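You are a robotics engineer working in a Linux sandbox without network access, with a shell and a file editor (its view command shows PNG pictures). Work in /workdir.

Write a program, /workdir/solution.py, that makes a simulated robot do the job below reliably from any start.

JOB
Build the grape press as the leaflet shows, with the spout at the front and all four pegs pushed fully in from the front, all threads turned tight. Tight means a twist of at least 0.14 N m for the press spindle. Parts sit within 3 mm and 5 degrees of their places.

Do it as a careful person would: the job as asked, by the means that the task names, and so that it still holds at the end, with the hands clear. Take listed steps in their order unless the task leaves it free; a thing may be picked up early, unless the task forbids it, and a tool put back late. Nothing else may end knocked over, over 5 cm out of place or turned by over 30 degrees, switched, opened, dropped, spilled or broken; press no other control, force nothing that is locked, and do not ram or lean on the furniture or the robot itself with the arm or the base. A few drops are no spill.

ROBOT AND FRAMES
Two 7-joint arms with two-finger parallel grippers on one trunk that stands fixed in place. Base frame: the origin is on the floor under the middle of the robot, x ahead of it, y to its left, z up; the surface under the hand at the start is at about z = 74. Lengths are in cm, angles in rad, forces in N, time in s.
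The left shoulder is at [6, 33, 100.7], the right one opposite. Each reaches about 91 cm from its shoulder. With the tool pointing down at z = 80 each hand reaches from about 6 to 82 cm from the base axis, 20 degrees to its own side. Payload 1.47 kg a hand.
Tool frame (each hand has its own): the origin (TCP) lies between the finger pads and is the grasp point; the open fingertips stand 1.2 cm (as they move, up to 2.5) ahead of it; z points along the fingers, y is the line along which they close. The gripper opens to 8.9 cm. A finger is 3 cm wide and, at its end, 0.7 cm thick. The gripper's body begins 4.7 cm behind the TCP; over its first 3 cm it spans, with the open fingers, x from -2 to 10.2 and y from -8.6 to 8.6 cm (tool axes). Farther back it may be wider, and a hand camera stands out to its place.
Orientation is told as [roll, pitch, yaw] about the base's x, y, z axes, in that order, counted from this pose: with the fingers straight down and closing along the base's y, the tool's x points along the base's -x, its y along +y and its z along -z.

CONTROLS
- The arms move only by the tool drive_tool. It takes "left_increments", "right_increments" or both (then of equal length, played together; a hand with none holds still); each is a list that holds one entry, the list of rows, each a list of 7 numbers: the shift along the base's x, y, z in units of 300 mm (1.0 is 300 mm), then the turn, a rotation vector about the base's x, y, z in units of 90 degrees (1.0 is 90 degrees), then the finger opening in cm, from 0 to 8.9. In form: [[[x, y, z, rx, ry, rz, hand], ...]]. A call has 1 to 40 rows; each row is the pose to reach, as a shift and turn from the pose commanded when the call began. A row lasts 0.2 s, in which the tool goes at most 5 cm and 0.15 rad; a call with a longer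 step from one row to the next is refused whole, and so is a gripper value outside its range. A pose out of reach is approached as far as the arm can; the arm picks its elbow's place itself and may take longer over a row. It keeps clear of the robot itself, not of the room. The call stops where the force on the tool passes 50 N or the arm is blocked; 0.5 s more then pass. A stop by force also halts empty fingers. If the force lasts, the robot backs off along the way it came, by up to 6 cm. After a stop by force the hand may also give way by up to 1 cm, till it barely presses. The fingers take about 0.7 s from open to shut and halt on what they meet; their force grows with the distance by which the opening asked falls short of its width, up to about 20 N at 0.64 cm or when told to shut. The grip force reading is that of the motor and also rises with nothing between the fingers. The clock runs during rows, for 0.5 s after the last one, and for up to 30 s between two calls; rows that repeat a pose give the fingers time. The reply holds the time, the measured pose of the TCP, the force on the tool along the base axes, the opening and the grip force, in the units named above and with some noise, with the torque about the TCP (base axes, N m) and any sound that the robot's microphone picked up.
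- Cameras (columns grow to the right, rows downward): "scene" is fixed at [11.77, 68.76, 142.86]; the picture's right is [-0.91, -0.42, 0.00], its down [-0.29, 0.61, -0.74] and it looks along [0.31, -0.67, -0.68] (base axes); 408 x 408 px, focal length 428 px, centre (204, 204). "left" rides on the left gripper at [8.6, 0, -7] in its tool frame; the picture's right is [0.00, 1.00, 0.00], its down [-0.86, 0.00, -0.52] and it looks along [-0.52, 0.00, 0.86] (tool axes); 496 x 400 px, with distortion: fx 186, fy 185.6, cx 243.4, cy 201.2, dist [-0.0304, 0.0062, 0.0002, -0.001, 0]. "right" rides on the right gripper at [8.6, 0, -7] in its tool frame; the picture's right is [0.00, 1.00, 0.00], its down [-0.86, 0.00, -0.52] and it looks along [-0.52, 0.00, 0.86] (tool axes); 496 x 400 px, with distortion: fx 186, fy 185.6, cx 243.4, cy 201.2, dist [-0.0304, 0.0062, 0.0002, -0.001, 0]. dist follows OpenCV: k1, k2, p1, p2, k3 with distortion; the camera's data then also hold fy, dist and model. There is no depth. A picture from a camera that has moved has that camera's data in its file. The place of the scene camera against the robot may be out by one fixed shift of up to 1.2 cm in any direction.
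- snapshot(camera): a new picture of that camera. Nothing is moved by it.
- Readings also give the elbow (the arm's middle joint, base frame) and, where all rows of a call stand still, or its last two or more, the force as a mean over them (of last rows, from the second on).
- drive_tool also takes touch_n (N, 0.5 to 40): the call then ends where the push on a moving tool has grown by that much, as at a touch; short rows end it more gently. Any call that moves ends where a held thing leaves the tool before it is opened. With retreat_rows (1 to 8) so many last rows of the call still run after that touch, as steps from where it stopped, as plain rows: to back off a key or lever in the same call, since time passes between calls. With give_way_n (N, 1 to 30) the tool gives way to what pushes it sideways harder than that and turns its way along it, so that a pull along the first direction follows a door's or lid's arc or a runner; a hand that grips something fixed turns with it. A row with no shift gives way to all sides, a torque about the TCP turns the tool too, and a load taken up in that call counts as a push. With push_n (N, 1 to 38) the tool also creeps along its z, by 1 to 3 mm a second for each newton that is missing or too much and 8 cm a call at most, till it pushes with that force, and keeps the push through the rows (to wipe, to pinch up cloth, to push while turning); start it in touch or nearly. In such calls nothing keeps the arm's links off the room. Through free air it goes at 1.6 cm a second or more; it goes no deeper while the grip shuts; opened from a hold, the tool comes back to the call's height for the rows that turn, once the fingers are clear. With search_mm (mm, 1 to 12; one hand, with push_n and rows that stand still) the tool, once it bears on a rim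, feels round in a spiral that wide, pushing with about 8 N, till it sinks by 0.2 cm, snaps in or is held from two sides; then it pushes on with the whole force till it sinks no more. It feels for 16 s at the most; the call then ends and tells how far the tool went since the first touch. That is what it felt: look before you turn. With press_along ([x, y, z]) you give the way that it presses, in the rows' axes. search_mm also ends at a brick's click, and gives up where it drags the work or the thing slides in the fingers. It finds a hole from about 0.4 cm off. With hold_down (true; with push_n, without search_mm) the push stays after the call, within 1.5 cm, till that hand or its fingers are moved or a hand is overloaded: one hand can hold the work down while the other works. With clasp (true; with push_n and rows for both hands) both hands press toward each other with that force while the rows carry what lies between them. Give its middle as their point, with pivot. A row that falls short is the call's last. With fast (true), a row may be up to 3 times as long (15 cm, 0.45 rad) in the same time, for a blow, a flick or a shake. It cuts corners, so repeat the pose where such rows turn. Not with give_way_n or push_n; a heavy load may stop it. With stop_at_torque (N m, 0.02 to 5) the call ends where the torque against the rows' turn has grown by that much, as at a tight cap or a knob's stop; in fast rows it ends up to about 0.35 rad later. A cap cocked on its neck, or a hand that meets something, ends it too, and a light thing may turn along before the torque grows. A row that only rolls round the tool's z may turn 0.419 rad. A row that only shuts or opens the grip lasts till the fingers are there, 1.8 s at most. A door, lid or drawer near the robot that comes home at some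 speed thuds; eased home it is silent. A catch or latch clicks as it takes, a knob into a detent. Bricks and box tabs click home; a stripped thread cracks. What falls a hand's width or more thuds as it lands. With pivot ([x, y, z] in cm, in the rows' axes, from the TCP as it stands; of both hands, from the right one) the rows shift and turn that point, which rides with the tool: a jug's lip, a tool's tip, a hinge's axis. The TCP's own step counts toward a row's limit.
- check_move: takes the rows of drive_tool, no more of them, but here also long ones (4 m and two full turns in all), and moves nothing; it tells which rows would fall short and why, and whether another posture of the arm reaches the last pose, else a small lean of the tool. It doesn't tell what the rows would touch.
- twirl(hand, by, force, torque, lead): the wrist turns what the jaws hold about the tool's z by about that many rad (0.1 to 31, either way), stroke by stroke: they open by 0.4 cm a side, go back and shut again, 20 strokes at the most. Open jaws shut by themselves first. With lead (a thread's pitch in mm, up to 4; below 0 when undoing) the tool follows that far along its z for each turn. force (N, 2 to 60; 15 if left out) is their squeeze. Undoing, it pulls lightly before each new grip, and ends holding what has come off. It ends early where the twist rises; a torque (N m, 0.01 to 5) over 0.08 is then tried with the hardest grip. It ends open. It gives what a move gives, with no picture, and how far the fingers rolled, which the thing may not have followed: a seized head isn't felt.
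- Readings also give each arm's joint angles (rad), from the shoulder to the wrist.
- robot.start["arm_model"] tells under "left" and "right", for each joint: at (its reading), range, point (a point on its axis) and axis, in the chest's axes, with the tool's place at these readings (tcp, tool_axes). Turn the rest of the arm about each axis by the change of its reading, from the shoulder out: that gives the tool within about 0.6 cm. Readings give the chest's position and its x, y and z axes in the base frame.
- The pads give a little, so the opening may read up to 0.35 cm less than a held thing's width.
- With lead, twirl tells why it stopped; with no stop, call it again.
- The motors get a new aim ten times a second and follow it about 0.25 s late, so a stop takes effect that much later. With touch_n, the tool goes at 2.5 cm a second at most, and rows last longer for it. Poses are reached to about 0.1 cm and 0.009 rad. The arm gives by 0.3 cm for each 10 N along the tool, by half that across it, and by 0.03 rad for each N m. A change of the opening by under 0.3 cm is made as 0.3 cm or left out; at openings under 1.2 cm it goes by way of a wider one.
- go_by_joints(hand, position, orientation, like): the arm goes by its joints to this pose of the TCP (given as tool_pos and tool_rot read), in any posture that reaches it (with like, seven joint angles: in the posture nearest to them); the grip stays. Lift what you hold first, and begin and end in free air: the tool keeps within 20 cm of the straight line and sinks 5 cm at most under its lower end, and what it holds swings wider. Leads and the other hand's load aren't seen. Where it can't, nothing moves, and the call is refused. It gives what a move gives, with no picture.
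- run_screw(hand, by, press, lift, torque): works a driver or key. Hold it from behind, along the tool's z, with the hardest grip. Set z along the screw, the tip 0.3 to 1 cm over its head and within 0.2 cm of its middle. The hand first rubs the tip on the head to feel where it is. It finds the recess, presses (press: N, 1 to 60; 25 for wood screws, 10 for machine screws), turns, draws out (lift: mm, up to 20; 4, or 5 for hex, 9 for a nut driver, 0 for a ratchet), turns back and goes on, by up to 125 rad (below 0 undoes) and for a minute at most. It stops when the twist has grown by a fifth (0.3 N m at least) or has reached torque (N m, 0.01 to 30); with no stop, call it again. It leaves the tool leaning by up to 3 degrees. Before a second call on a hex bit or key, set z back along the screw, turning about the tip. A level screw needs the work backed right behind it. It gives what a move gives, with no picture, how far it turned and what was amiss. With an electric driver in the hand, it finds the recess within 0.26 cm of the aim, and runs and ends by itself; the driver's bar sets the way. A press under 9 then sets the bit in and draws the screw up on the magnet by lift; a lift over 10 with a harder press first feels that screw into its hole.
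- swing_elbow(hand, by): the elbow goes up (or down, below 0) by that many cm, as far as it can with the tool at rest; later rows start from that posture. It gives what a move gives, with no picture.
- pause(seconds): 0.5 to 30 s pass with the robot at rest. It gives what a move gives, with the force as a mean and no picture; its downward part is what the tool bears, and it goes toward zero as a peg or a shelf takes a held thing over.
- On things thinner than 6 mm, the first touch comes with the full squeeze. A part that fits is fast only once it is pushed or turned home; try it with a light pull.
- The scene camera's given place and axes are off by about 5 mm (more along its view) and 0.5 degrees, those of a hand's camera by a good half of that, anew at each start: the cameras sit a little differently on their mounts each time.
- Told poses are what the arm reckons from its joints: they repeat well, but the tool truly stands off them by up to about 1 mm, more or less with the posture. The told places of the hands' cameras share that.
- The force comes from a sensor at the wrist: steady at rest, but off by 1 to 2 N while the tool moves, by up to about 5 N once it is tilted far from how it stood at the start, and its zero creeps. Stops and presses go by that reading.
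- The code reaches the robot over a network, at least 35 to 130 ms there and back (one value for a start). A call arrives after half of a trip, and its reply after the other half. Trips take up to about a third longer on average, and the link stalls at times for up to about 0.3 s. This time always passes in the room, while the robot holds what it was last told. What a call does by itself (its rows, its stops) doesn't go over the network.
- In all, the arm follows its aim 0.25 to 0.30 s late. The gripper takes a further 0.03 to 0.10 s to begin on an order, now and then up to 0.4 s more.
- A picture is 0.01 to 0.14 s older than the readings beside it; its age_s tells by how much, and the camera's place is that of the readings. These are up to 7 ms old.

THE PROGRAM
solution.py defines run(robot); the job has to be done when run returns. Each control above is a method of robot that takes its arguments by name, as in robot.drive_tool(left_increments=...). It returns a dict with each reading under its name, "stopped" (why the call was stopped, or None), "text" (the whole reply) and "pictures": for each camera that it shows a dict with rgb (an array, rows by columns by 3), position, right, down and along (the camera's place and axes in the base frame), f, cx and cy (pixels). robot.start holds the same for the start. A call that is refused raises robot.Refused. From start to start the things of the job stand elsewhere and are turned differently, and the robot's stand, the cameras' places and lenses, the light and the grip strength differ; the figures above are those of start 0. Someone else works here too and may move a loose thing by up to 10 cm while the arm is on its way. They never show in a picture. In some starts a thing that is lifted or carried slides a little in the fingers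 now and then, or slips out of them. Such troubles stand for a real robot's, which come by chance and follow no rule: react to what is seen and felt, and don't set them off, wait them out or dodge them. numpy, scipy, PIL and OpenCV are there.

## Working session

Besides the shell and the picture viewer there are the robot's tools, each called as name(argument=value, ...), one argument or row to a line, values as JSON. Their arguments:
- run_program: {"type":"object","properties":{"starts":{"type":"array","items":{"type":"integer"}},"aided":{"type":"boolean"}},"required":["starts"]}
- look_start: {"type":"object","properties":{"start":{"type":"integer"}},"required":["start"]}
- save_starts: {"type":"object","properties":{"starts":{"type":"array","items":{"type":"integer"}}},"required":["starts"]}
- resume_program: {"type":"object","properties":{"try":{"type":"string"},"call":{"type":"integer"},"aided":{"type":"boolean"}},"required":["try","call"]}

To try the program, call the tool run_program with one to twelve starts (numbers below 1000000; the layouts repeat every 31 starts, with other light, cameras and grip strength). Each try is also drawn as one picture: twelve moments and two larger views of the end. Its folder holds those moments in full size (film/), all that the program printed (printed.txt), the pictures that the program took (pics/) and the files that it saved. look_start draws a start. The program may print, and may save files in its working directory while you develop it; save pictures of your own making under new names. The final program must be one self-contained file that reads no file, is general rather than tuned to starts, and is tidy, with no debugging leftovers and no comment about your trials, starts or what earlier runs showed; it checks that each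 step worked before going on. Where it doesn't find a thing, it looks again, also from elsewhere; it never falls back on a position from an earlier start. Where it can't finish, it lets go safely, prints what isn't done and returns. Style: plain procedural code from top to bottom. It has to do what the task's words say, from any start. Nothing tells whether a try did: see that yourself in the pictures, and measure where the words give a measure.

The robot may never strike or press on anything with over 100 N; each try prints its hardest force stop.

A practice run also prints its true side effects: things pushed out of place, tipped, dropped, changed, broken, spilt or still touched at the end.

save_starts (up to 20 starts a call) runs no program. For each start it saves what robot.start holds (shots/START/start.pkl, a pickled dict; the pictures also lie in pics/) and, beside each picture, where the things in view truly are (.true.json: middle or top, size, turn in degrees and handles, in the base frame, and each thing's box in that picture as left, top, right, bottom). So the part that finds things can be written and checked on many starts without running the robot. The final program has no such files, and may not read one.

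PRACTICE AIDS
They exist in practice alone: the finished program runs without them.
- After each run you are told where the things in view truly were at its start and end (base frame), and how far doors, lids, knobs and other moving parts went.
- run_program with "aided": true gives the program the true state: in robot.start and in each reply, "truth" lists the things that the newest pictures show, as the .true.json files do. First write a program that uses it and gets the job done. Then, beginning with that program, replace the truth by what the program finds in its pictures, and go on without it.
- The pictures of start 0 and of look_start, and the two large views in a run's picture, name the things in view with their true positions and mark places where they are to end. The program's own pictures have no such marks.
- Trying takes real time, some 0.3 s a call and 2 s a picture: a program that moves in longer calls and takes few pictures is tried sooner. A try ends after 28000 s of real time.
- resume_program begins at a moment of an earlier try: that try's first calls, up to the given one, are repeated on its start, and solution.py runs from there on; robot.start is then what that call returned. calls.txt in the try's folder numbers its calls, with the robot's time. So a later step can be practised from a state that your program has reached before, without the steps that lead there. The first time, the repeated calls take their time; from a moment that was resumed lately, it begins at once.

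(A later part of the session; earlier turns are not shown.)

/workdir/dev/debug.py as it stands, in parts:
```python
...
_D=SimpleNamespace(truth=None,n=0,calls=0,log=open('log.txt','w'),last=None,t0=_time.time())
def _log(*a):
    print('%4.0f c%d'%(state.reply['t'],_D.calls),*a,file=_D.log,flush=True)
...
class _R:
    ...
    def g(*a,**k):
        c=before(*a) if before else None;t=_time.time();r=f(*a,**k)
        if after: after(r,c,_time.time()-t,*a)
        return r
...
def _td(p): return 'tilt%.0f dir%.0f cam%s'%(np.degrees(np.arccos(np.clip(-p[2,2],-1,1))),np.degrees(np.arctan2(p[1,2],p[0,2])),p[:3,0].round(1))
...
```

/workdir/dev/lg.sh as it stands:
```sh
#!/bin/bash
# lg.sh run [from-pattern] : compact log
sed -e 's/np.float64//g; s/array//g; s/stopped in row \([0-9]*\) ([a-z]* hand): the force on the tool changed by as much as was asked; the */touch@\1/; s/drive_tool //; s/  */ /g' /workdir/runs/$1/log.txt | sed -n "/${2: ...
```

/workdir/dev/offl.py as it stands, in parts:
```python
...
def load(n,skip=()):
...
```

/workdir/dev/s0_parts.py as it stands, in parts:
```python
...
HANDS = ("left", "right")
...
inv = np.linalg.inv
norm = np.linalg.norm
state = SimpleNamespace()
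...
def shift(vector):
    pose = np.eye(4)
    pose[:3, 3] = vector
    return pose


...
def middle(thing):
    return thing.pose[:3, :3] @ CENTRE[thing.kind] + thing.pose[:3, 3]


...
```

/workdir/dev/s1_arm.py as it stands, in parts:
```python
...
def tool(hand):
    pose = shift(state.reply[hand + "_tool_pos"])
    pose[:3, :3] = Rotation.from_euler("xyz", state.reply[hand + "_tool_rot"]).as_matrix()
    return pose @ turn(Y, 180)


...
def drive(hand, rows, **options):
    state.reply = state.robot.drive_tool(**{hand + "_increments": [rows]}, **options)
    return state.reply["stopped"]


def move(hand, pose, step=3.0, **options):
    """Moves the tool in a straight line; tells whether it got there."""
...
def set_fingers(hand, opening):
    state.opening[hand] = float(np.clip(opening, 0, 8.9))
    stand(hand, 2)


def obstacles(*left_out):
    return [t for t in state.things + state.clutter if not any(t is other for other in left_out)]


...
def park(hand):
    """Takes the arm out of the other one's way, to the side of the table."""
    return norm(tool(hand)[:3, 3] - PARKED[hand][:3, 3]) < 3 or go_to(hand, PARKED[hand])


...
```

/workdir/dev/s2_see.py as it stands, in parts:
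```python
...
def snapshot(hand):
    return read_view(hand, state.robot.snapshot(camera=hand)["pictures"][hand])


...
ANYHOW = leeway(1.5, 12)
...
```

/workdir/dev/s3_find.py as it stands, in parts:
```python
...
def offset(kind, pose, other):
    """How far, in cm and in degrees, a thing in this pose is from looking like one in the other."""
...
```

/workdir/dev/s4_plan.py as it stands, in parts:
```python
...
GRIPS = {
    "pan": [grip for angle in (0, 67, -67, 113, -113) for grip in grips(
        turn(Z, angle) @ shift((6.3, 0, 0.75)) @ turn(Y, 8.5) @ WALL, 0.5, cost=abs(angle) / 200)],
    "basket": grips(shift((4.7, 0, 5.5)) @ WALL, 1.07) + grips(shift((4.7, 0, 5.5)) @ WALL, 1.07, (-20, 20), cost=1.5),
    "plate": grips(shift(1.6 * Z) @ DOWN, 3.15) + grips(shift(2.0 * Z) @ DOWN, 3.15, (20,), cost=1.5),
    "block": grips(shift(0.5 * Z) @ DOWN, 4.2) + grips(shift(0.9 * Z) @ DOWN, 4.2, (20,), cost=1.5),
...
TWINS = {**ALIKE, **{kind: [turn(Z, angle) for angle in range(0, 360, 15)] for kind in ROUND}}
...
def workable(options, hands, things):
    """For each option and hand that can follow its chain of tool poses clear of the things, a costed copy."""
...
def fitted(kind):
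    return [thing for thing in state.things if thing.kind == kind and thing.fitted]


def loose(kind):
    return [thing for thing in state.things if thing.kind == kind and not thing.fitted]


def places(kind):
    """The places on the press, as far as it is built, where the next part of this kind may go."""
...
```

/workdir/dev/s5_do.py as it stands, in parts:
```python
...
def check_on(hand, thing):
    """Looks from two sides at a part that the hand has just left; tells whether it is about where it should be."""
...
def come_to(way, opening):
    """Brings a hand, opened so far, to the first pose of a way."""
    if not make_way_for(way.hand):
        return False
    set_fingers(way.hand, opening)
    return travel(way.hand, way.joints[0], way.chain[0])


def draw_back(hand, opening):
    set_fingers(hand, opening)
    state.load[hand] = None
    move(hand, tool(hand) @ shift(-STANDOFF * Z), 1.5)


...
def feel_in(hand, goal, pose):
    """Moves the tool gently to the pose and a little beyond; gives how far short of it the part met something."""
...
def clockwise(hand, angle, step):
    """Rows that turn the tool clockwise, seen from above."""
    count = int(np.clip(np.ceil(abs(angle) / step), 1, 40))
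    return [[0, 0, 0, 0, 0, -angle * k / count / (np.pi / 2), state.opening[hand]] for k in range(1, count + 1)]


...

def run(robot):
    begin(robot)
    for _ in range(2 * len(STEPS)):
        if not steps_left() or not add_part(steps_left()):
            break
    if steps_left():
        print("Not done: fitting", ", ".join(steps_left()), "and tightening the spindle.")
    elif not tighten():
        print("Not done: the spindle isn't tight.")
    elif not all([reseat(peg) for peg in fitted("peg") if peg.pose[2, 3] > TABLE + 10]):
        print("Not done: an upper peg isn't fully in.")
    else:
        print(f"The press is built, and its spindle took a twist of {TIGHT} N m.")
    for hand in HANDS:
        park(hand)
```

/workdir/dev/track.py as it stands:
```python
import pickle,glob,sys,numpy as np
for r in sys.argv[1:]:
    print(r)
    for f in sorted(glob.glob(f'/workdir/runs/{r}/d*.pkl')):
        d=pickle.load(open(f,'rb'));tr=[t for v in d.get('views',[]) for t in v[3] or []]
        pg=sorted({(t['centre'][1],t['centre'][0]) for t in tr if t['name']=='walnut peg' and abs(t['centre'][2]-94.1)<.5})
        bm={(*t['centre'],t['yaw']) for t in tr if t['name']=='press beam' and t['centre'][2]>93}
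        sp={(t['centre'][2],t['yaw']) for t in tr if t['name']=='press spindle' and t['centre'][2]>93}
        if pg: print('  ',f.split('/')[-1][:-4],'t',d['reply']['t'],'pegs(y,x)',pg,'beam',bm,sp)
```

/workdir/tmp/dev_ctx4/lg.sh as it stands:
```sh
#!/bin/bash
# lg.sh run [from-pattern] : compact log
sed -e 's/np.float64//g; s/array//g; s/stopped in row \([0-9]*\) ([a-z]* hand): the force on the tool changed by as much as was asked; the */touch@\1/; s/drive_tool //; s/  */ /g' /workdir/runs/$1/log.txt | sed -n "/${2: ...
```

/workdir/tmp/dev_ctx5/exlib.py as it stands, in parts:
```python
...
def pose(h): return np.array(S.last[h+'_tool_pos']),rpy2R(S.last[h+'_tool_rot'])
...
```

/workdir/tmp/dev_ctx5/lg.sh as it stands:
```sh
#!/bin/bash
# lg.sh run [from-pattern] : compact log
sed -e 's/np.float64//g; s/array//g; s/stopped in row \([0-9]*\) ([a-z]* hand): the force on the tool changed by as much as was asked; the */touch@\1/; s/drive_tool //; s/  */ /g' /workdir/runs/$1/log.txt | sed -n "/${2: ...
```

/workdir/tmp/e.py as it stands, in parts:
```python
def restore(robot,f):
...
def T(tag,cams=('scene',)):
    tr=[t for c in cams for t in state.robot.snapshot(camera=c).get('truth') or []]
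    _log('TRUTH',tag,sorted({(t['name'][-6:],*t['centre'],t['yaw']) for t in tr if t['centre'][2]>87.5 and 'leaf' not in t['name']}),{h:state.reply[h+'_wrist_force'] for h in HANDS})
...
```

View /workdir/runs/026_start4/film.png

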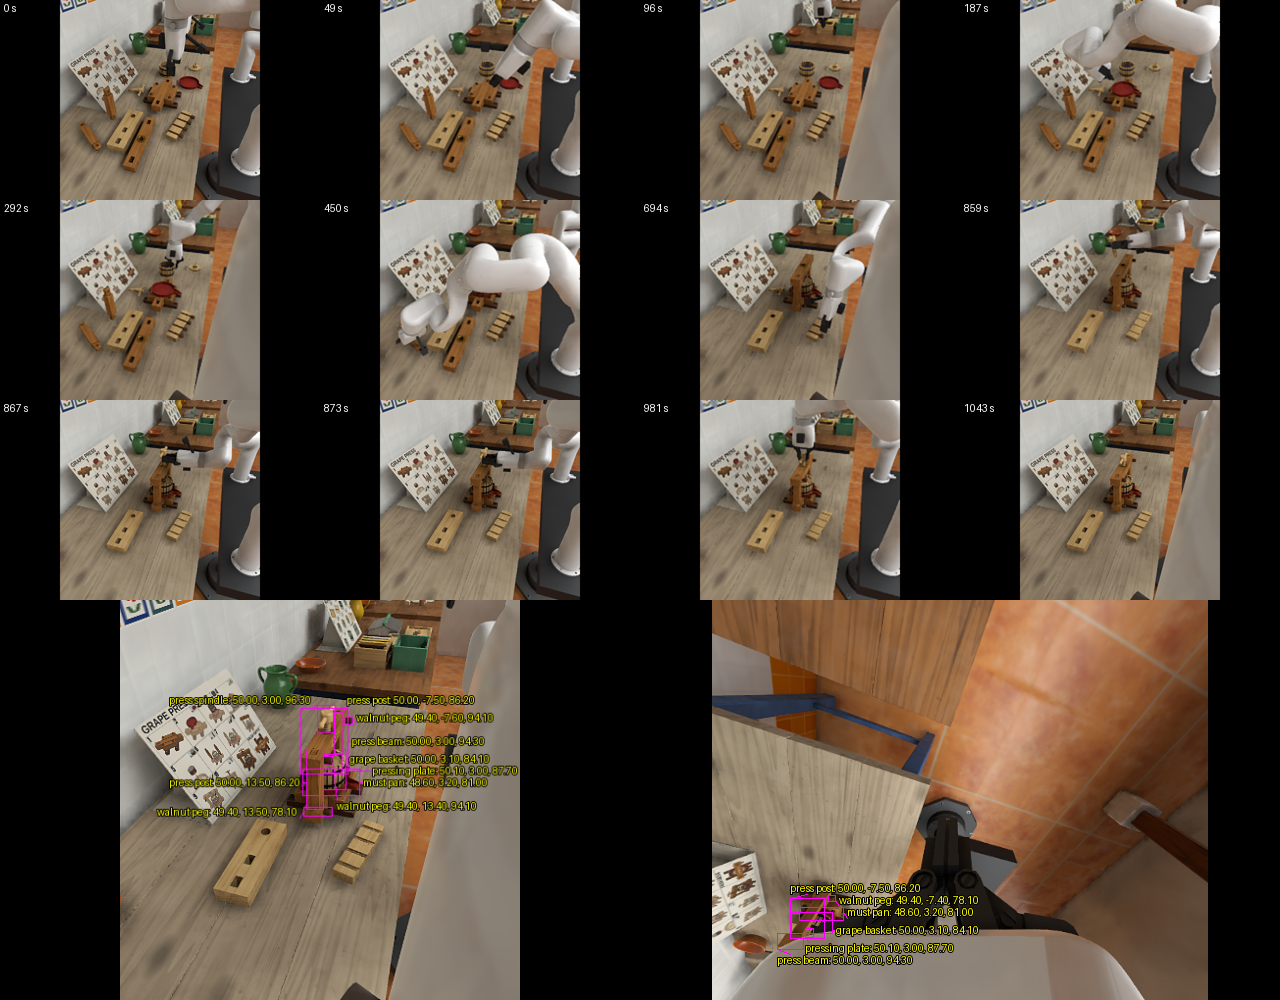

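```bash
cd /workdir; python3 - <<'E'
s=open('tmp/e.py').read()
head=s[:s.index('def run(robot)')]
open('tmp/e2.py','w').write(head+'''
def P(peg,cams):
    tr=[t for c in cams for t in state.robot.snapshot(camera=c).get('truth') or []]
    ts=[t for t in tr if 'walnut' in t['name']]
    t=min(ts,key=lambda t:norm(middle(peg)-t['centre']))
    return t['centre'][0],[t['centre'][0] for t in tr if 'beam' in t['name']][:1]
def run(robot):
    d=restore(_R(robot),'/workdir/runs/025_start4/d063_hover_spindle.pkl');h='left'
    sp=loose('spindle')[0];state.load[h]=SimpleNamespace(thing=sp,pose=inv(tool(h))@d['end'],width=2.05)
    goal=min(places('spindle'),key=lambda g:offset('spindle',g.pose,d['end'])[1]);pose=shift(-4.5*Z)@tool(h)
    C=('scene',);T('hover',C)
    move(h,shift(2.6*Z)@pose,.7,touch_n=5)
    r=move(h,shift(.35*Z)@pose,.2,touch_n=4);T('down %s %.2f'%(r,tool(h)[2,3]-pose[2,3]),C)
    sp.pose=goal.pose;sp.belief=ANYHOW
    set_fingers(h,3.65);T('open',C);state.load[h]=None
    move(h,tool(h)@shift(-7*Z),1.5);T('back',C)
    check_on(h,sp);T('checked',C);sp.fitted=True
    pegs=sorted(fitted('peg'),key=lambda p:(-round(p.pose[2,3]/8),-p.pose[1,3]))
    for peg in (pegs[0],pegs[2]):
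        opts=[]
        for grip,twin in product(GRIPS['peg'],TWINS['peg']):
            p=peg.pose@twin@grip.pose
            opts.append(SimpleNamespace(grip=grip,twin=twin,chain=[p@shift(-7*Z),p,shift(-2*X)@p]))
        takes=sorted(workable(opts,HANDS,obstacles(peg)),key=effort);_log(len(takes))
        tk=next((t for t in takes[:5] if come_to(t,t.opening)),None)
        if tk is None: continue
        h=tk.hand;move(h,tk.chain[1],.5,touch_n=6);set_fingers(h,0);_log('grip',state.reply[h+'_grip_width'],_td(tk.chain[1]))
        for dx in (0,-.15,-.3,-.5,-.7,-1,-1.4,-1.8,-1.4,-1,-.7,-.5,-.3,-.15,0,.15,.3,.5,.7,.9,.5,0,-.3,-.6,-1,-.5,0):
            move(h,shift(dx*X)@tk.chain[1],.15);f=state.reply[h+'_wrist_force']
            _log('dx',dx,'%.2f'%(tool(h)[0,3]-tk.chain[1][0,3]),f,P(peg,('scene',h)))
        draw_back(h,tk.opening)
    for h in HANDS: park(h)
''')
E
cd dev; cat s0_parts.py s1_arm.py s2_see.py s3_find.py s4_plan.py s5_do.py debug.py ../tmp/e2.py > ../solution.py; python3 -c "import ast;ast.parse(open('/workdir/solution.py').read())"
```

```text
(no output)
```

resume_program(
  try="025_start4",
  call=545,
  aided=true,
)

```text
start 4: the program ran to its end; ended at 1007 s after 206 calls; force stops 0; side effects: wp screw on the floor; picture: runs/027_start4/film.png
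truly, at the start (base frame, cm): must pan middle [36.7, -16.2, 75.0], turned -103.0 degrees; grape basket middle [55.0, -24.8, 77.7], turned 29.0 degrees; pressing plate middle [37.0, -37.7, 76.1], turned 88.0 degrees; thrust block middle [57.2, -36.2, 75.2], turned 89.0 degrees; press beam middle [50.5, 36.6, 75.9], turned -90.0 degrees; press post middle [70.3, 25.8, 83.7], turned 82.0 degrees; walnut peg middle [36.9, 28.6, 76.5], turned -104.0 degrees; walnut peg middle [34.7, 19.6, 76.5], turned -104.0 degrees; press post middle [74.5, 40.0, 75.6], turned 57.0 degrees; walnut peg middle [35.8, 24.1, 76.5], turned -104.0 degrees; walnut peg middle [33.6, 15.1, 76.5], turned -104.0 degrees; press spindle middle [67.9, 0.8, 75.3], turned -88.0 degrees; peg holder middle [36.2, 21.7, 75.3], turned -104.0 degrees; post holder middle [59.5, 32.0, 75.9], turned -90.0 degrees
truly, at the end (base frame, cm): must pan middle [48.6, 3.2, 81.0], turned -91.0 degrees; grape basket middle [50.0, 3.1, 84.1], turned 63.0 degrees; pressing plate middle [50.1, 3.0, 87.7], turned 131.0 degrees; press beam middle [50.0, 3.0, 94.3], turned -90.0 degrees; press post middle [50.0, -7.5, 86.2], turned 90.0 degrees; walnut peg middle [49.0, 13.4, 94.1], turned -90.0 degrees; walnut peg middle [48.9, 13.5, 78.1], turned -89.0 degrees; press post middle [50.0, 13.5, 86.2], turned -90.0 degrees; walnut peg middle [49.3, -7.5, 94.1], turned -91.0 degrees; walnut peg middle [49.4, -7.5, 78.1], turned -90.0 degrees
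```

```bash
cd /workdir; dev/lg.sh 027_start4 . 260
```

```text
 861 c1 TRUTH hover [(' block', 50.1, 3.0, 90.2, 136.0), (' plate', 50.1, 3.0, 87.7, 131.0), ('pindle', 49.9, 3.0, 103.7, 90.0), ('s beam', 50.1, 3.1, 94.3, -90.0), ('ut peg', 49.5, -7.4, 94.1, -90.0), ('ut peg', 49.5, 13.6, 94.1, -90.0)] {'left': [-0.1, -0.1,
 866 c4 TRUTH down True 0.39 [(' block', 50.1, 3.0, 90.2, 136.0), (' plate', 50.1, 3.0, 87.7, 131.0), ('pindle', 49.9, 3.0, 99.6, 90.0), ('s beam', 50.1, 3.1, 94.3, -90.0), ('ut peg', 49.5, 13.6, 94.1, -90.0)] {'left': [-0.1, -0.2, -0.4], 'right': [0.1, -0.2, 
 866 c5 ~ {} None ['heard: thud'] F [[0.0, -0.1, 0.0]]
 867 c6 TRUTH open [(' block', 50.1, 3.0, 90.2, 136.0), (' plate', 50.1, 3.0, 87.7, 131.0), ('s beam', 50.1, 3.0, 94.3, -90.0), ('ut peg', 49.4, 13.5, 94.1, -89.0)] {'left': [0.0, -0.1, 0.0], 'right': [0.1, -0.3, 0.4]}
 867 c7 ~ {} None ['heard: thud, thud'] F [[0.1, -0.5, 0.1]]
 869 c8 TRUTH back [(' block', 50.1, 3.0, 90.2, 136.0), (' plate', 50.1, 3.0, 87.7, 131.0), ('s beam', 50.1, 3.0, 94.3, -90.0), ('ut peg', 49.4, -7.5, 94.1, -91.0), ('ut peg', 49.4, 13.5, 94.1, -89.0)] {'left': [0.1, -0.5, 0.1], 'right': [0.3, -0.3, 0.5]}
 877 c15 fit#1 spindle m0.06 moved [-0.01 -0.15 -0.21] [-0.3 0.7 0.7] 
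 877 c15 FORGET spindle [50. 3. 99.]
 877 c16 TRUTH checked [(' plate', 50.1, 3.0, 87.7, 131.0), ('s beam', 50.1, 3.0, 94.3, -90.0), ('ut peg', 49.4, -7.5, 94.1, -91.0), ('ut peg', 49.4, 13.5, 94.1, -89.0)] {'left': [0.2, 0.2, -0.2], 'right': [0.0, -0.5, 0.5]}
 877 c16 516
 888 c21 grip 1.76 tilt15 dir92 cam[ 1. -0. -0.]
 889 c24 dx 0 -0.04 [0.1, 0.4, -0.2] (49.5, [50.1])
 890 c27 dx -0.15 -0.05 [-0.2, -0.4, 0.2] (49.5, [50.1])
 892 c30 dx -0.3 -0.25 [0.9, 0.3, 1.9] (49.2, [50.0])
 893 c33 dx -0.5 -0.62 [0.3, 0.9, 0.6] (48.9, [49.9])
 894 c36 dx -0.7 -0.72 [0.3, 0.3, 0.0] (48.8, [50.0])
 896 c39 dx -1 -0.92 [0.2, 0.1, -0.2] (48.6, [50.0])
 897 c42 dx -1.4 -1.48 [0.2, 0.0, -0.3] (48.0, [50.0])
 899 c45 dx -1.8 -1.78 [0.4, 0.1, -0.2] (47.7, [50.0])
 900 c48 dx -1.4 -1.37 [-0.1, 0.2, -0.1] (48.1, [50.0])
 902 c51 dx -1 -0.98 [-0.5, -0.3, -0.2] (48.5, [50.1])
 903 c54 dx -0.7 -0.71 [-0.4, 0.0, -0.3] (48.8, [50.1])
 904 c57 dx -0.5 -0.47 [-0.2, 0.4, 0.1] (49.0, [50.1])
 906 c60 dx -0.3 -0.36 [-0.1, 0.2, 0.0] (49.1, [50.1])
 907 c63 dx -0.15 -0.15 [0.1, 0.3, 0.1] (49.3, [50.1])
 908 c66 dx 0 -0.01 [-0.8, 0.3, 0.1] (49.5, [50.1])
 909 c69 dx 0.15 0.14 [-2.0, 0.1, 2.3] (49.6, [50.2])
 910 c72 dx 0.3 0.33 [-2.4, 0.2, 4.3] (49.8, [50.3])
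 912 c75 dx 0.5 0.39 [-5.7, 0.6, 6.9] (49.9, [50.4])
 913 c78 dx 0.7 0.52 [-10.8, 1.4, 9.7] (50.0, [50.5])
 915 c81 dx 0.9 0.84 [-12.1, 3.0, 9.0] (50.0, [50.6])
 916 c84 dx 0.5 0.79 [-4.4, 0.8, 4.8] (50.0, [50.5])
 918 c87 dx 0 0.09 [0.2, 0.5, 0.3] (49.2, [50.1])
 920 c90 dx -0.3 -0.35 [-0.1, 0.2, -0.1] (48.8, [50.0])
 922 c93 dx -0.6 -0.58 [0.4, 0.8, -0.2] (48.6, [49.9])
 923 c96 dx -1 -0.96 [1.8, -0.3, -0.2] (48.2, [49.7])
 925 c99 dx -0.5 -0.52 [0.0, -0.4, -0.2] (48.6, [49.9])
 927 c102 dx 0 -0.00 [-0.1, 0.5, -0.1] (49.1, [50.2])
 930 c104 53
 953 c116 grip 1.81 tilt41 dir-41 cam[0.9 0.2 0.4]
 954 c119 dx 0 -0.05 [-0.4, -0.5, 0.3] (49.4, [50.0])
 955 c122 dx -0.15 -0.11 [0.2, -0.6, -0.3] (49.3, [50.0])
 956 c125 dx -0.3 -0.30 [0.3, -0.6, -0.1] (49.1, [50.0])
 957 c128 dx -0.5 -0.48 [0.0, 0.0, 0.5] (48.9, [50.0])
 958 c131 dx -0.7 -0.74 [-0.1, -0.8, 0.7] (48.7, [50.0])
 960 c134 dx -1 -0.98 [0.1, -0.6, 0.6] (48.4, [50.0])
 961 c137 dx -1.4 -1.40 [0.3, -0.4, 0.5] (48.0, [50.0])
 963 c140 dx -1.8 -1.82 [0.1, -0.4, 0.8] (47.6, [50.0])
 964 c143 dx -1.4 -1.37 [-0.1, -1.1, 0.7] (48.0, [50.0])
 966 c146 dx -1 -1.04 [0.2, -0.6, 0.4] (48.4, [50.0])
 967 c149 dx -0.7 -0.67 [-0.1, -0.6, 0.0] (48.7, [50.0])
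 968 c152 dx -0.5 -0.54 [0.3, -0.6, 0.6] (48.9, [50.0])
 970 c155 dx -0.3 -0.25 [-0.1, -0.7, 0.9] (49.2, [50.0])
 970 c158 dx -0.15 -0.14 [-0.2, -0.5, 0.3] (49.3, [50.0])
 972 c161 dx 0 -0.05 [0.1, -0.5, 0.5] (49.4, [50.0])
 973 c164 dx 0.15 -0.00 [-4.3, -2.6, 2.2] (49.4, [50.0])
 974 c167 dx 0.3 0.02 [-6.9, -2.0, 1.4] (49.4, [50.0])
 976 c170 dx 0.5 0.03 [-15.3, -6.2, 3.5] (49.4, [50.0])
 978 c173 dx 0.7 0.40 [-18.4, -7.2, 3.1] (49.4, [50.0])
 979 c176 dx 0.9 0.41 [-27.1, -10.0, 4.6] (49.4, [50.0])
 980 c179 dx 0.5 0.41 [-28.1, -8.4, 2.9] (49.4, [50.0])
 982 c182 dx 0 0.40 [-19.5, -3.7, -1.5] (49.4, [50.0])
 984 c185 dx -0.3 0.39 [-8.4, 0.5, -5.1] (49.4, [50.0])
 986 c188 dx -0.6 0.31 [8.1, 6.9, -11.4] (49.3, [50.0])
 989 c191 dx -1 -0.76 [9.2, 4.4, -8.0] (48.3, [50.0])
 990 c194 dx -0.5 -0.78 [3.3, 0.1, -4.7] (48.3, [50.0])
 992 c197 dx 0 -0.24 [-1.5, -0.8, -3.3] (48.8, [50.0])
```

```bash
cd /workdir; ls runs/027_start4 runs/027_start4/pics | head -40; ls runs/027_start4/film; python3 dev/track.py 025_start0 025_start1 025_start2 025_start5 025_start6 025_start9 2>&1 | cut -c1-170 | head -120
```

```text
runs/027_start4:
calls.txt
d001_fit_spindle.pkl
film
film.png
log.txt
pics
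printed.txt
solution.py

runs/027_start4/pics:
599_left.json
599_left.png
600_scene.json
600_scene.png
603_scene.json
603_scene.png
605_scene.json
605_scene.png
607_scene.json
607_scene.png
608_left.json
608_left.png
614_left.json
614_left.png
615_scene.json
615_scene.png
622_scene.json
622_scene.png
623_left.json
623_left.png
625_scene.json
625_scene.png
626_left.json
626_left.png
628_scene.json
628_scene.png
629_left.json
629_left.png
631_scene.json
00_861s.png
01_889s.png
02_900s.png
03_908s.png
04_916s.png
05_927s.png
06_963s.png
07_971s.png
08_976s.png
09_981s.png
10_989s.png
11_1007s.png
025_start0
   d053_hover_peg t 642.7 pegs(y,x) [(-1.6, 41.4)] beam {(50.0, -12.1, 94.3, 90.0)} set()
   d054_fit_beam t 681.5 pegs(y,x) [(-1.5, 49.5)] beam {(50.1, -12.0, 94.3, 90.0)} set()
   d055_fit_peg t 695.4 pegs(y,x) [(-1.5, 49.5)] beam {(50.1, -12.0, 94.3, 90.0)} set()
   d056_grip_peg t 700.6 pegs(y,x) [(-1.5, 49.5)] beam {(50.1, -12.0, 94.3, 90.0)} set()
   d057_lift_peg t 702.4 pegs(y,x) [(-1.5, 49.5)] beam {(50.1, -12.0, 94.3, 90.0)} set()
   d058_hover_peg t 710.8 pegs(y,x) [(-22.5, 41.3), (-1.5, 49.5)] beam {(50.1, -12.0, 94.3, 90.0)} set()
   d059_fit_beam t 752.3 pegs(y,x) [(-22.4, 49.5), (-1.5, 49.5)] beam {(50.1, -11.9, 94.3, 90.0)} set()
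   d060_fit_spindle t 772.6 pegs(y,x) [(-22.4, 49.5), (-1.5, 49.5)] beam {(50.1, -11.9, 94.3, 90.0)} set()
   d061_grip_spindle t 778.6 pegs(y,x) [(-22.4, 49.5), (-1.5, 49.5)] beam {(50.1, -11.9, 94.3, 90.0)} set()
   d062_lift_spindle t 780.1 pegs(y,x) [(-22.4, 49.5), (-1.5, 49.5)] beam {(50.1, -11.9, 94.3, 90.0)} set()
   d063_hover_spindle t 786.1 pegs(y,x) [(-22.4, 49.5), (-1.5, 49.5)] beam {(50.1, -11.9, 94.3, 90.0)} {(103.7, 30.0)}
   d064_fit_spindle t 803.5 pegs(y,x) [(-22.5, 49.4), (-1.5, 49.5)] beam {(50.1, -12.0, 94.3, 90.0)} {(99.2, 31.0)}
   d065_fit_spindle t 816.8 pegs(y,x) [(-22.5, 49.4), (-1.5, 49.5)] beam {(50.1, -12.0, 94.3, 90.0)} {(99.2, 31.0)}
   d066_fit_spindle t 829.1 pegs(y,x) [(-22.5, 49.4), (-1.5, 49.5)] beam {(50.1, -12.0, 94.3, 90.0)} {(98.8, -138.0)}
   d067_fit_spindle t 843.3 pegs(y,x) [(-22.5, 49.4), (-1.5, 49.5)] beam {(50.1, -12.0, 94.3, 90.0)} {(98.5, 43.0)}
   d068_fit_spindle t 857.6 pegs(y,x) [(-22.4, 49.4), (-1.4, 49.4)] beam {(50.1, -11.9, 94.3, 90.0)} {(98.1, -137.0)}
   d069_fit_spindle t 871.3 pegs(y,x) [(-22.5, 49.4), (-1.5, 49.4)] beam {(50.1, -12.0, 94.3, 90.0)} {(97.8, 43.0)}
   d070_fit_spindle t 885.2 pegs(y,x) [(-22.4, 49.4), (-1.4, 49.4)] beam {(50.1, -11.9, 94.3, 90.0)} {(97.4, -138.0)}
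   d071_fit_spindle t 899.0 pegs(y,x) [(-22.4, 49.4), (-1.5, 49.5)] beam {(50.1, -12.0, 94.3, 90.0)} {(97.1, 42.0)}
   d072_fit_spindle t 912.9 pegs(y,x) [(-22.4, 49.4), (-1.5, 49.5)] beam {(50.1, -12.0, 94.3, 90.0)} {(96.7, -138.0)}
   d073_fit_spindle t 926.9 pegs(y,x) [(-22.5, 49.4), (-1.5, 49.4)] beam {(50.0, -12.0, 94.3, 90.0)} {(96.4, 46.0)}
025_start1
   d053_hover_peg t 709.5 pegs(y,x) [(8.4, 36.3)] beam {(45.0, -2.0, 94.3, -90.0)} set()
   d054_fit_beam t 754.7 pegs(y,x) [(8.6, 44.5)] beam {(45.0, -2.0, 94.3, -90.0)} set()
   d055_fit_peg t 761.9 pegs(y,x) [(8.6, 44.5)] beam {(45.0, -2.0, 94.3, -90.0)} set()
   d056_grip_peg t 767.2 pegs(y,x) [(8.6, 44.5)] beam {(45.0, -2.0, 94.3, -90.0)} set()
   d057_lift_peg t 769.1 pegs(y,x) [(8.6, 44.5)] beam {(45.0, -2.0, 94.3, -90.0)} set()
   d058_hover_peg t 776.2 pegs(y,x) [(-12.4, 36.1), (8.6, 44.5)] beam {(45.0, -2.0, 94.3, -90.0)} set()
   d059_fit_beam t 819.6 pegs(y,x) [(-12.5, 44.5), (8.6, 44.5)] beam {(45.1, -1.9, 94.3, -90.0)} set()
   d060_fit_spindle t 829.2 pegs(y,x) [(-12.5, 44.5), (8.6, 44.5)] beam {(45.1, -1.9, 94.3, -90.0)} set()
   d061_grip_spindle t 834.7 pegs(y,x) [(-12.5, 44.5), (8.6, 44.5)] beam {(45.1, -1.9, 94.3, -90.0)} set()
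   d062_lift_spindle t 836.5 pegs(y,x) [(-12.5, 44.5), (8.6, 44.5)] beam {(45.1, -1.9, 94.3, -90.0)} set()
   d063_hover_spindle t 842.8 pegs(y,x) [(-12.5, 44.5), (8.6, 44.5)] beam {(45.1, -1.9, 94.3, -90.0)} {(103.7, 61.0)}
   d064_fit_spindle t 858.2 pegs(y,x) [(-12.6, 44.4), (8.4, 44.3)] beam {(45.0, -2.0, 94.3, -90.0)} {(99.1, 60.0)}
   d065_fit_spindle t 864.8 pegs(y,x) [(-12.6, 44.4), (8.4, 44.3)] beam {(45.0, -2.0, 94.3, -90.0)} {(99.1, 60.0)}
   d066_fit_spindle t 877.6 pegs(y,x) [(-12.5, 44.4), (8.5, 44.3)] beam {(45.0, -2.0, 94.3, -90.0)} {(98.8, -120.0)}
   d067_fit_spindle t 891.6 pegs(y,x) [(-12.5, 44.4), (8.5, 44.3)] beam {(45.0, -2.0, 94.3, -90.0)} {(98.4, 60.0)}
   d068_fit_spindle t 906.8 pegs(y,x) [(-12.5, 44.5), (8.5, 44.3)] beam {(45.0, -2.0, 94.3, -90.0)} {(98.1, -120.0)}
   d069_fit_spindle t 920.8 pegs(y,x) [(-12.5, 44.5), (8.5, 44.3)] beam {(45.0, -2.0, 94.3, -90.0)} {(97.7, 60.0)}
   d070_fit_spindle t 935.1 pegs(y,x) [(-12.5, 44.4), (8.5, 44.3)] beam {(45.0, -2.0, 94.3, -90.0)} {(97.4, -120.0)}
   d071_fit_spindle t 949.6 pegs(y,x) [(-12.5, 44.4), (8.5, 44.4)] beam {(45.1, -2.0, 94.3, -90.0)} {(97.0, 60.0)}
   d072_fit_spindle t 963.9 pegs(y,x) [(-12.5, 44.4), (8.5, 44.4)] beam {(45.1, -2.0, 94.3, -90.0)} {(96.7, -121.0)}
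   d073_fit_spindle t 984.4 pegs(y,x) [(-12.5, 44.3), (8.5, 44.2)] beam {(45.0, -2.0, 94.3, -90.0)} {(96.4, 60.0)}
   d074_fit_spindle t 1012.4 pegs(y,x) [(-12.5, 44.3), (8.5, 44.2)] beam {(45.0, -2.0, 94.3, -90.0)} {(96.3, 60.0)}
   d075_fit_spindle t 1040.2 pegs(y,x) [(-12.5, 44.3), (8.5, 44.1)] beam {(45.0, -2.0, 94.3, -90.0)} {(96.3, 60.0)}
   d076_fit_spindle t 1064.5 pegs(y,x) [(-12.6, 44.3), (8.5, 44.1)] beam {(45.0, -2.0, 94.3, -90.0)} {(96.3, 60.0)}
025_start2
   d056_hover_peg t 829.0 pegs(y,x) [(-1.6, 36.5)] beam {(45.0, -12.0, 94.3, -90.0)} set()
   d057_fit_beam t 867.6 pegs(y,x) [(-1.4, 44.5)] beam {(45.0, -12.0, 94.3, -90.0)} set()
   d058_fit_peg t 879.7 pegs(y,x) [(-1.4, 44.5)] beam {(45.0, -12.0, 94.3, -90.0)} set()
   d059_grip_peg t 884.8 pegs(y,x) [(-1.4, 44.5)] beam {(45.0, -12.0, 94.3, -90.0)} set()
   d060_lift_peg t 886.5 pegs(y,x) [(-1.4, 44.5)] beam {(45.0, -12.0, 94.3, -90.0)} set()
   d061_hover_peg t 893.2 pegs(y,x) [(-22.5, 36.4), (-1.4, 44.5)] beam {(45.0, -12.0, 94.3, -90.0)} set()
   d062_fit_beam t 932.4 pegs(y,x) [(-22.5, 44.5), (-1.4, 44.5)] beam {(45.1, -12.0, 94.3, -90.0)} set()
   d063_fit_spindle t 950.5 pegs(y,x) [(-22.5, 44.5), (-1.4, 44.5)] beam {(45.1, -12.0, 94.3, -90.0)} set()
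   d064_grip_spindle t 955.2 pegs(y,x) [(-22.5, 44.5), (-1.4, 44.5)] beam {(45.1, -12.0, 94.3, -90.0)} set()
   d065_lift_spindle t 956.9 pegs(y,x) [(-22.5, 44.5), (-1.4, 44.5)] beam {(45.1, -12.0, 94.3, -90.0)} set()
   d066_hover_spindle t 963.0 pegs(y,x) [(-22.5, 44.5), (-1.4, 44.5)] beam {(45.1, -12.0, 94.3, -90.0)} {(103.7, 30.0)}
   d067_fit_spindle t 977.9 pegs(y,x) [(-22.4, 44.5), (-1.4, 44.5)] beam {(45.1, -12.0, 94.3, -90.0)} {(99.1, 29.0)}
   d068_fit_spindle t 990.8 pegs(y,x) [(-22.4, 44.5), (-1.4, 44.5)] beam {(45.1, -12.0, 94.3, -90.0)} {(99.1, 29.0)}
   d069_fit_spindle t 1003.5 pegs(y,x) [(-22.4, 44.5), (-1.4, 44.5)] beam {(45.1, -11.9, 94.3, -90.0)} {(98.8, -136.0)}
   d070_fit_spindle t 1017.3 pegs(y,x) [(-22.4, 44.5), (-1.4, 44.5)] beam {(45.1, -11.9, 94.3, -90.0)} {(98.5, 45.0)}
   d071_fit_spindle t 1031.0 pegs(y,x) [(-22.5, 44.4), (-1.4, 44.5)] beam {(45.1, -12.0, 94.3, -90.0)} {(98.1, -136.0)}
   d072_fit_spindle t 1044.9 pegs(y,x) [(-22.5, 44.5), (-1.4, 44.5)] beam {(45.1, -12.0, 94.3, -90.0)} {(97.8, 45.0)}
   d073_fit_spindle t 1058.7 pegs(y,x) [(-22.5, 44.5), (-1.4, 44.5)] beam {(45.1, -12.0, 94.3, -90.0)} {(97.4, -136.0)}
   d074_fit_spindle t 1072.3 pegs(y,x) [(-22.5, 44.4), (-1.4, 44.5)] beam {(45.1, -12.0, 94.3, -90.0)} {(97.1, 44.0)}
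   d075_fit_spindle t 1086.0 pegs(y,x) [(-22.5, 44.4), (-1.4, 44.5)] beam {(45.1, -12.0, 94.3, -90.0)} {(96.7, -135.0)}
   d076_fit_spindle t 1099.7 pegs(y,x) [(-22.4, 44.4), (-1.4, 44.5)] beam {(45.1, -12.0, 94.3, -90.0)} {(96.4, 45.0)}
025_start5
   d053_hover_peg t 718.5 pegs(y,x) [(13.5, 41.3)] beam {(50.0, 2.9, 94.3, 90.0)} set()
   d054_fit_beam t 755.5 pegs(y,x) [(13.6, 49.5)] beam {(50.0, 3.0, 94.3, 90.0)} set()
   d055_fit_peg t 764.1 pegs(y,x) [(13.6, 49.5)] beam {(50.0, 3.0, 94.3, 90.0)} set()
   d056_grip_peg t 769.2 pegs(y,x) [(13.6, 49.5)] beam {(50.0, 3.0, 94.3, 90.0)} set()
   d057_lift_peg t 770.8 pegs(y,x) [(13.6, 49.5)] beam {(50.0, 3.0, 94.3, 90.0)} set()
   d058_hover_peg t 775.6 pegs(y,x) [(-7.4, 41.1), (13.6, 49.5)] beam {(50.0, 3.0, 94.3, 90.0)} set()
   d059_fit_beam t 826.1 pegs(y,x) [(-7.4, 49.5), (13.6, 49.5)] beam {(50.1, 3.1, 94.3, 90.0)} set()
   d060_fit_spindle t 834.4 pegs(y,x) [(-7.4, 49.5), (13.6, 49.5)] beam {(50.1, 3.1, 94.3, 90.0)} set()
   d061_grip_spindle t 839.8 pegs(y,x) [(-7.4, 49.5), (13.6, 49.5)] beam {(50.1, 3.1, 94.3, 90.0)} set()
   d062_lift_spindle t 841.6 pegs(y,x) [(-7.4, 49.5), (13.6, 49.5)] beam {(50.1, 3.1, 94.3, 90.0)} set()
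   d063_hover_spindle t 847.2 pegs(y,x) [(-7.4, 49.5), (13.6, 49.5)] beam {(50.1, 3.1, 94.3, 90.0)} {(103.8, 60.0)}
   d064_fit_spindle t 862.6 pegs(y,x) [(-7.5, 49.5), (13.5, 49.5)] beam {(50.1, 3.0, 94.3, 90.0)} {(99.2, 60.0)}
   d065_fit_spindle t 869.2 pegs(y,x) [(-7.5, 49.5), (13.5, 49.5)] beam {(50.1, 3.0, 94.3, 90.0)} {(99.2, 60.0)}
   d066_fit_spindle t 882.7 pegs(y,x) [(-7.5, 49.5), (13.6, 49.5)] beam {(50.1, 3.0, 94.3, 90.0)} {(98.8, -120.0)}
   d067_fit_spindle t 897.3 pegs(y,x) [(-7.5, 49.5), (13.6, 49.5)] beam {(50.1, 3.0, 94.3, 90.0)} {(98.4, 60.0)}
   d068_fit_spindle t 911.8 pegs(y,x) [(-7.5, 49.5), (13.6, 49.5)] beam {(50.1, 3.0, 94.3, 90.0)} {(98.1, -120.0)}
   d069_fit_spindle t 926.1 pegs(y,x) [(-7.5, 49.5), (13.6, 49.5)] beam {(50.1, 3.0, 94.3, 90.0)} {(97.7, 60.0)}
   d070_fit_spindle t 940.7 pegs(y,x) [(-7.5, 49.5), (13.6, 49.5)] beam {(50.1, 3.0, 94.3, 90.0)} {(97.4, -121.0)}
   d071_fit_spindle t 955.2 pegs(y,x) [(-7.5, 49.5), (13.6, 49.5)] beam {(50.1, 3.0, 94.3, 90.0)} {(97.1, 60.0)}
   d072_fit_spindle t 969.8 pegs(y,x) [(-7.5, 49.4), (13.6, 49.5)] beam {(50.1, 3.0, 94.3, 90.0)} {(96.7, -120.0)}
   d073_fit_spindle t 988.6 pegs(y,x) [(-7.5, 49.4), (13.5, 49.2)] beam {(50.0, 3.0, 94.3, 90.0)} {(96.4, 60.0)}
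   d074_fit_spindle t 1029.9 pegs(y,x) [(-7.5, 49.3), (13.5, 49.2)] beam {(50.0, 3.0, 94.3, 90.0)} {(96.3, 59.0)}
025_start6
   d053_hover_peg t 680.4 pegs(y,x) [(13.5, 41.3)] beam {(50.1, 3.0, 94.3, 90.0)} set()
   d054_fit_beam t 716.9 pegs(y,x) [(13.6, 49.5)] beam {(50.0, 3.0, 94.3, 90.0)} set()
   d055_fit_peg t 726.0 pegs(y,x) [(13.6, 49.5)] beam {(50.0, 3.0, 94.3, 90.0)} set()
   d056_grip_peg t 731.5 pegs(y,x) [(13.6, 49.5)] beam {(50.0, 3.0, 94.3, 90.0)} set()
   d057_lift_peg t 733.1 pegs(y,x) [(13.6, 49.5)] beam {(50.0, 3.0, 94.3, 90.0)} set()
   d058_hover_peg t 739.4 pegs(y,x) [(-7.5, 41.2), (13.6, 49.5)] beam {(50.0, 3.0, 94.3, 90.0)} set()
   d059_fit_beam t 777.7 pegs(y,x) [(-7.5, 49.5), (13.6, 49.5)] beam {(50.1, 3.1, 94.3, 90.0)} set()
   d060_fit_spindle t 785.8 pegs(y,x) [(-7.5, 49.5), (13.6, 49.5)] beam {(50.1, 3.1, 94.3, 90.0)} set()
   d061_grip_spindle t 790.9 pegs(y,x) [(-7.5, 49.5), (13.6, 49.5)] beam {(50.1, 3.1, 94.3, 90.0)} set()
   d062_lift_spindle t 792.5 pegs(y,x) [(-7.5, 49.5), (13.6, 49.5)] beam {(50.1, 3.1, 94.3, 90.0)} set()
   d063_hover_spindle t 805.0 pegs(y,x) [(-7.5, 49.5), (13.6, 49.5)] beam {(50.1, 3.1, 94.3, 90.0)} {(103.6, 61.0)}
   d064_fit_spindle t 823.6 pegs(y,x) [(-7.5, 49.3), (13.5, 49.4)] beam {(50.1, 3.0, 94.3, 90.0)} {(99.1, 60.0)}
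   d065_fit_spindle t 832.9 pegs(y,x) [(-7.5, 49.3), (13.5, 49.4)] beam {(50.1, 3.0, 94.3, 90.0)} {(99.1, 60.0)}
   d066_fit_spindle t 845.7 pegs(y,x) [(-7.5, 49.3), (13.4, 49.4)] beam {(50.1, 3.0, 94.3, 90.0)} {(98.8, -120.0)}
   d067_fit_spindle t 860.0 pegs(y,x) [(-7.5, 49.3), (13.4, 49.4)] beam {(50.1, 3.0, 94.3, 90.0)} {(98.4, 60.0)}
   d068_fit_spindle t 875.3 pegs(y,x) [(-7.5, 49.3), (13.4, 49.5)] beam {(50.1, 3.0, 94.3, 90.0)} {(98.1, -120.0)}
   d069_fit_spindle t 889.5 pegs(y,x) [(-7.5, 49.3), (13.5, 49.5)] beam {(50.1, 3.0, 94.3, 90.0)} {(97.7, 60.0)}
   d070_fit_spindle t 903.6 pegs(y,x) [(-7.5, 49.3), (13.5, 49.5)] beam {(50.1, 3.0, 94.3, 90.0)} {(97.4, -120.0)}
   d071_fit_spindle t 917.7 pegs(y,x) [(-7.5, 49.3), (13.4, 49.5)] beam {(50.1, 3.0, 94.3, 90.0)} {(97.0, 60.0)}
   d072_fit_spindle t 931.9 pegs(y,x) [(-7.5, 49.4), (13.4, 49.5)] beam {(50.1, 3.0, 94.3, 90.0)} {(96.7, -120.0)}
   d073_fit_spindle t 951.6 pegs(y,x) [(-7.5, 49.3), (13.5, 49.4)] beam {(50.0, 3.0, 94.3, 90.0)} {(96.3, 60.0)}
   d074_fit_spindle t 988.5 pegs(y,x) [(-7.5, 49.3), (13.5, 49.4)] beam {(50.0, 3.0, 94.3, 90.0)} {(96.3, 60.0)}
025_start9
   d048_hover_peg t 601.5 pegs(y,x) [(3.4, 41.2)] beam {(50.0, -7.1, 94.3, -90.0)} set()
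   d049_fit_beam t 644.4 pegs(y,x) [(3.6, 49.5)] beam {(50.0, -7.0, 94.3, -90.0)} set()
   d050_fit_peg t 652.9 pegs(y,x) [(3.6, 49.5)] beam {(50.0, -7.0, 94.3, -90.0)} set()
   d051_grip_peg t 657.9 pegs(y,x) [(3.6, 49.5)] beam {(50.0, -7.0, 94.3, -90.0)} set()
```

```bash
cd /workdir; python3 - <<'E'
s=open('tmp/e.py').read()
head=s[:s.index('def T(')]
open('tmp/e3.py','w').write(head+'''
def T(tag,cams=('scene','left')):
    tr=[t for c in cams for t in state.robot.snapshot(camera=c).get('truth') or []]
    _log(tag,state.reply['left_wrist_force'],'z%.2f'%(tool('left')[2,3]-_D.z),sorted({(t['name'][-4:],*t['centre'],t.get('tilt')) for t in tr if t['centre'][2]>92 and 'leaf' not in t['name']}))
def run(robot):
    d=restore(_R(robot),'/workdir/runs/025_start4/d063_hover_spindle.pkl');h='left'
    sp=loose('spindle')[0];state.load[h]=SimpleNamespace(thing=sp,pose=inv(tool(h))@d['end'],width=2.05)
    goal=min(places('spindle'),key=lambda g:offset('spindle',g.pose,d['end'])[1]);pose=shift(-4.5*Z)@tool(h);_D.z=pose[2,3]
    T('hover')
    move(h,shift(2.6*Z)@pose,.7,touch_n=5)
    for off in ((.2,.05),(.35,.05),(.5,.05),(.65,.05),(.2,.3),(.2,-.25),(.2,.45)):
        p=shift((*off,0))@pose
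        move(h,shift(2.6*Z)@p,.5)
        s=feel_in(h,goal,p);T('%s %.2f'%(off,s))
        if off[1]==.45: break
        move(h,shift(.5*Z)@p,.2,touch_n=6);T('   up')
        if tool(h)[2,3]-_D.z<.3: 
            drive(h,clockwise(h,-.3,.05));T('   unscrew')
        move(h,shift(2.6*Z)@p,.3,touch_n=6)
    set_fingers(h,3.65);T('open');state.load[h]=None
    move(h,tool(h)@shift(-7*Z),1.5);T('back')
''')
E
cd dev; cat s0_parts.py s1_arm.py s2_see.py s3_find.py s4_plan.py s5_do.py debug.py ../tmp/e3.py > ../solution.py; python3 -c "import ast;ast.parse(open('/workdir/solution.py').read())"
```

```text
(no output)
```

resume_program(
  try="025_start4",
  call=545,
  aided=true,
)

```text
start 4: the program ran to its end; ended at 926 s after 64 calls; force stops 0; side effects: none; picture: runs/028_start4/film.png
truly, at the start (base frame, cm): must pan middle [36.7, -16.2, 75.0], turned -103.0 degrees; grape basket middle [55.0, -24.8, 77.7], turned 29.0 degrees; pressing plate middle [37.0, -37.7, 76.1], turned 88.0 degrees; thrust block middle [57.2, -36.2, 75.2], turned 89.0 degrees; press beam middle [50.5, 36.6, 75.9], turned -90.0 degrees; press post middle [70.3, 25.8, 83.7], turned 82.0 degrees; walnut peg middle [36.9, 28.6, 76.5], turned -104.0 degrees; walnut peg middle [34.7, 19.6, 76.5], turned -104.0 degrees; press post middle [74.5, 40.0, 75.6], turned 57.0 degrees; walnut peg middle [35.8, 24.1, 76.5], turned -104.0 degrees; walnut peg middle [33.6, 15.1, 76.5], turned -104.0 degrees; press spindle middle [67.9, 0.8, 75.3], turned -88.0 degrees; peg holder middle [36.2, 21.7, 75.3], turned -104.0 degrees; post holder middle [59.5, 32.0, 75.9], turned -90.0 degrees
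truly, at the end (base frame, cm): must pan middle [48.6, 3.2, 81.0], turned -91.0 degrees; grape basket middle [50.0, 3.1, 84.1], turned 63.0 degrees; pressing plate middle [50.1, 3.0, 87.7], turned 131.0 degrees; thrust block middle [50.1, 3.0, 90.2], turned 136.0 degrees; press beam middle [49.9, 3.1, 94.3], turned -90.0 degrees; press post middle [50.0, -7.5, 86.2], turned 90.0 degrees; walnut peg middle [48.8, 13.6, 94.2], turned -89.0 degrees; walnut peg middle [49.3, 13.5, 78.1], turned -90.0 degrees; press post middle [50.0, 13.5, 86.2], turned -90.0 degrees; walnut peg middle [48.7, -7.4, 94.2], turned -89.0 degrees; walnut peg middle [49.3, -7.5, 78.1], turned -91.0 degrees; press spindle middle [49.9, 3.1, 99.1], turned 87.0 degrees; peg holder middle [36.2, 21.7, 75.3], turned -103.0 degrees; post holder middle [59.5, 32.0, 75.9], turned -90.0 degrees
```

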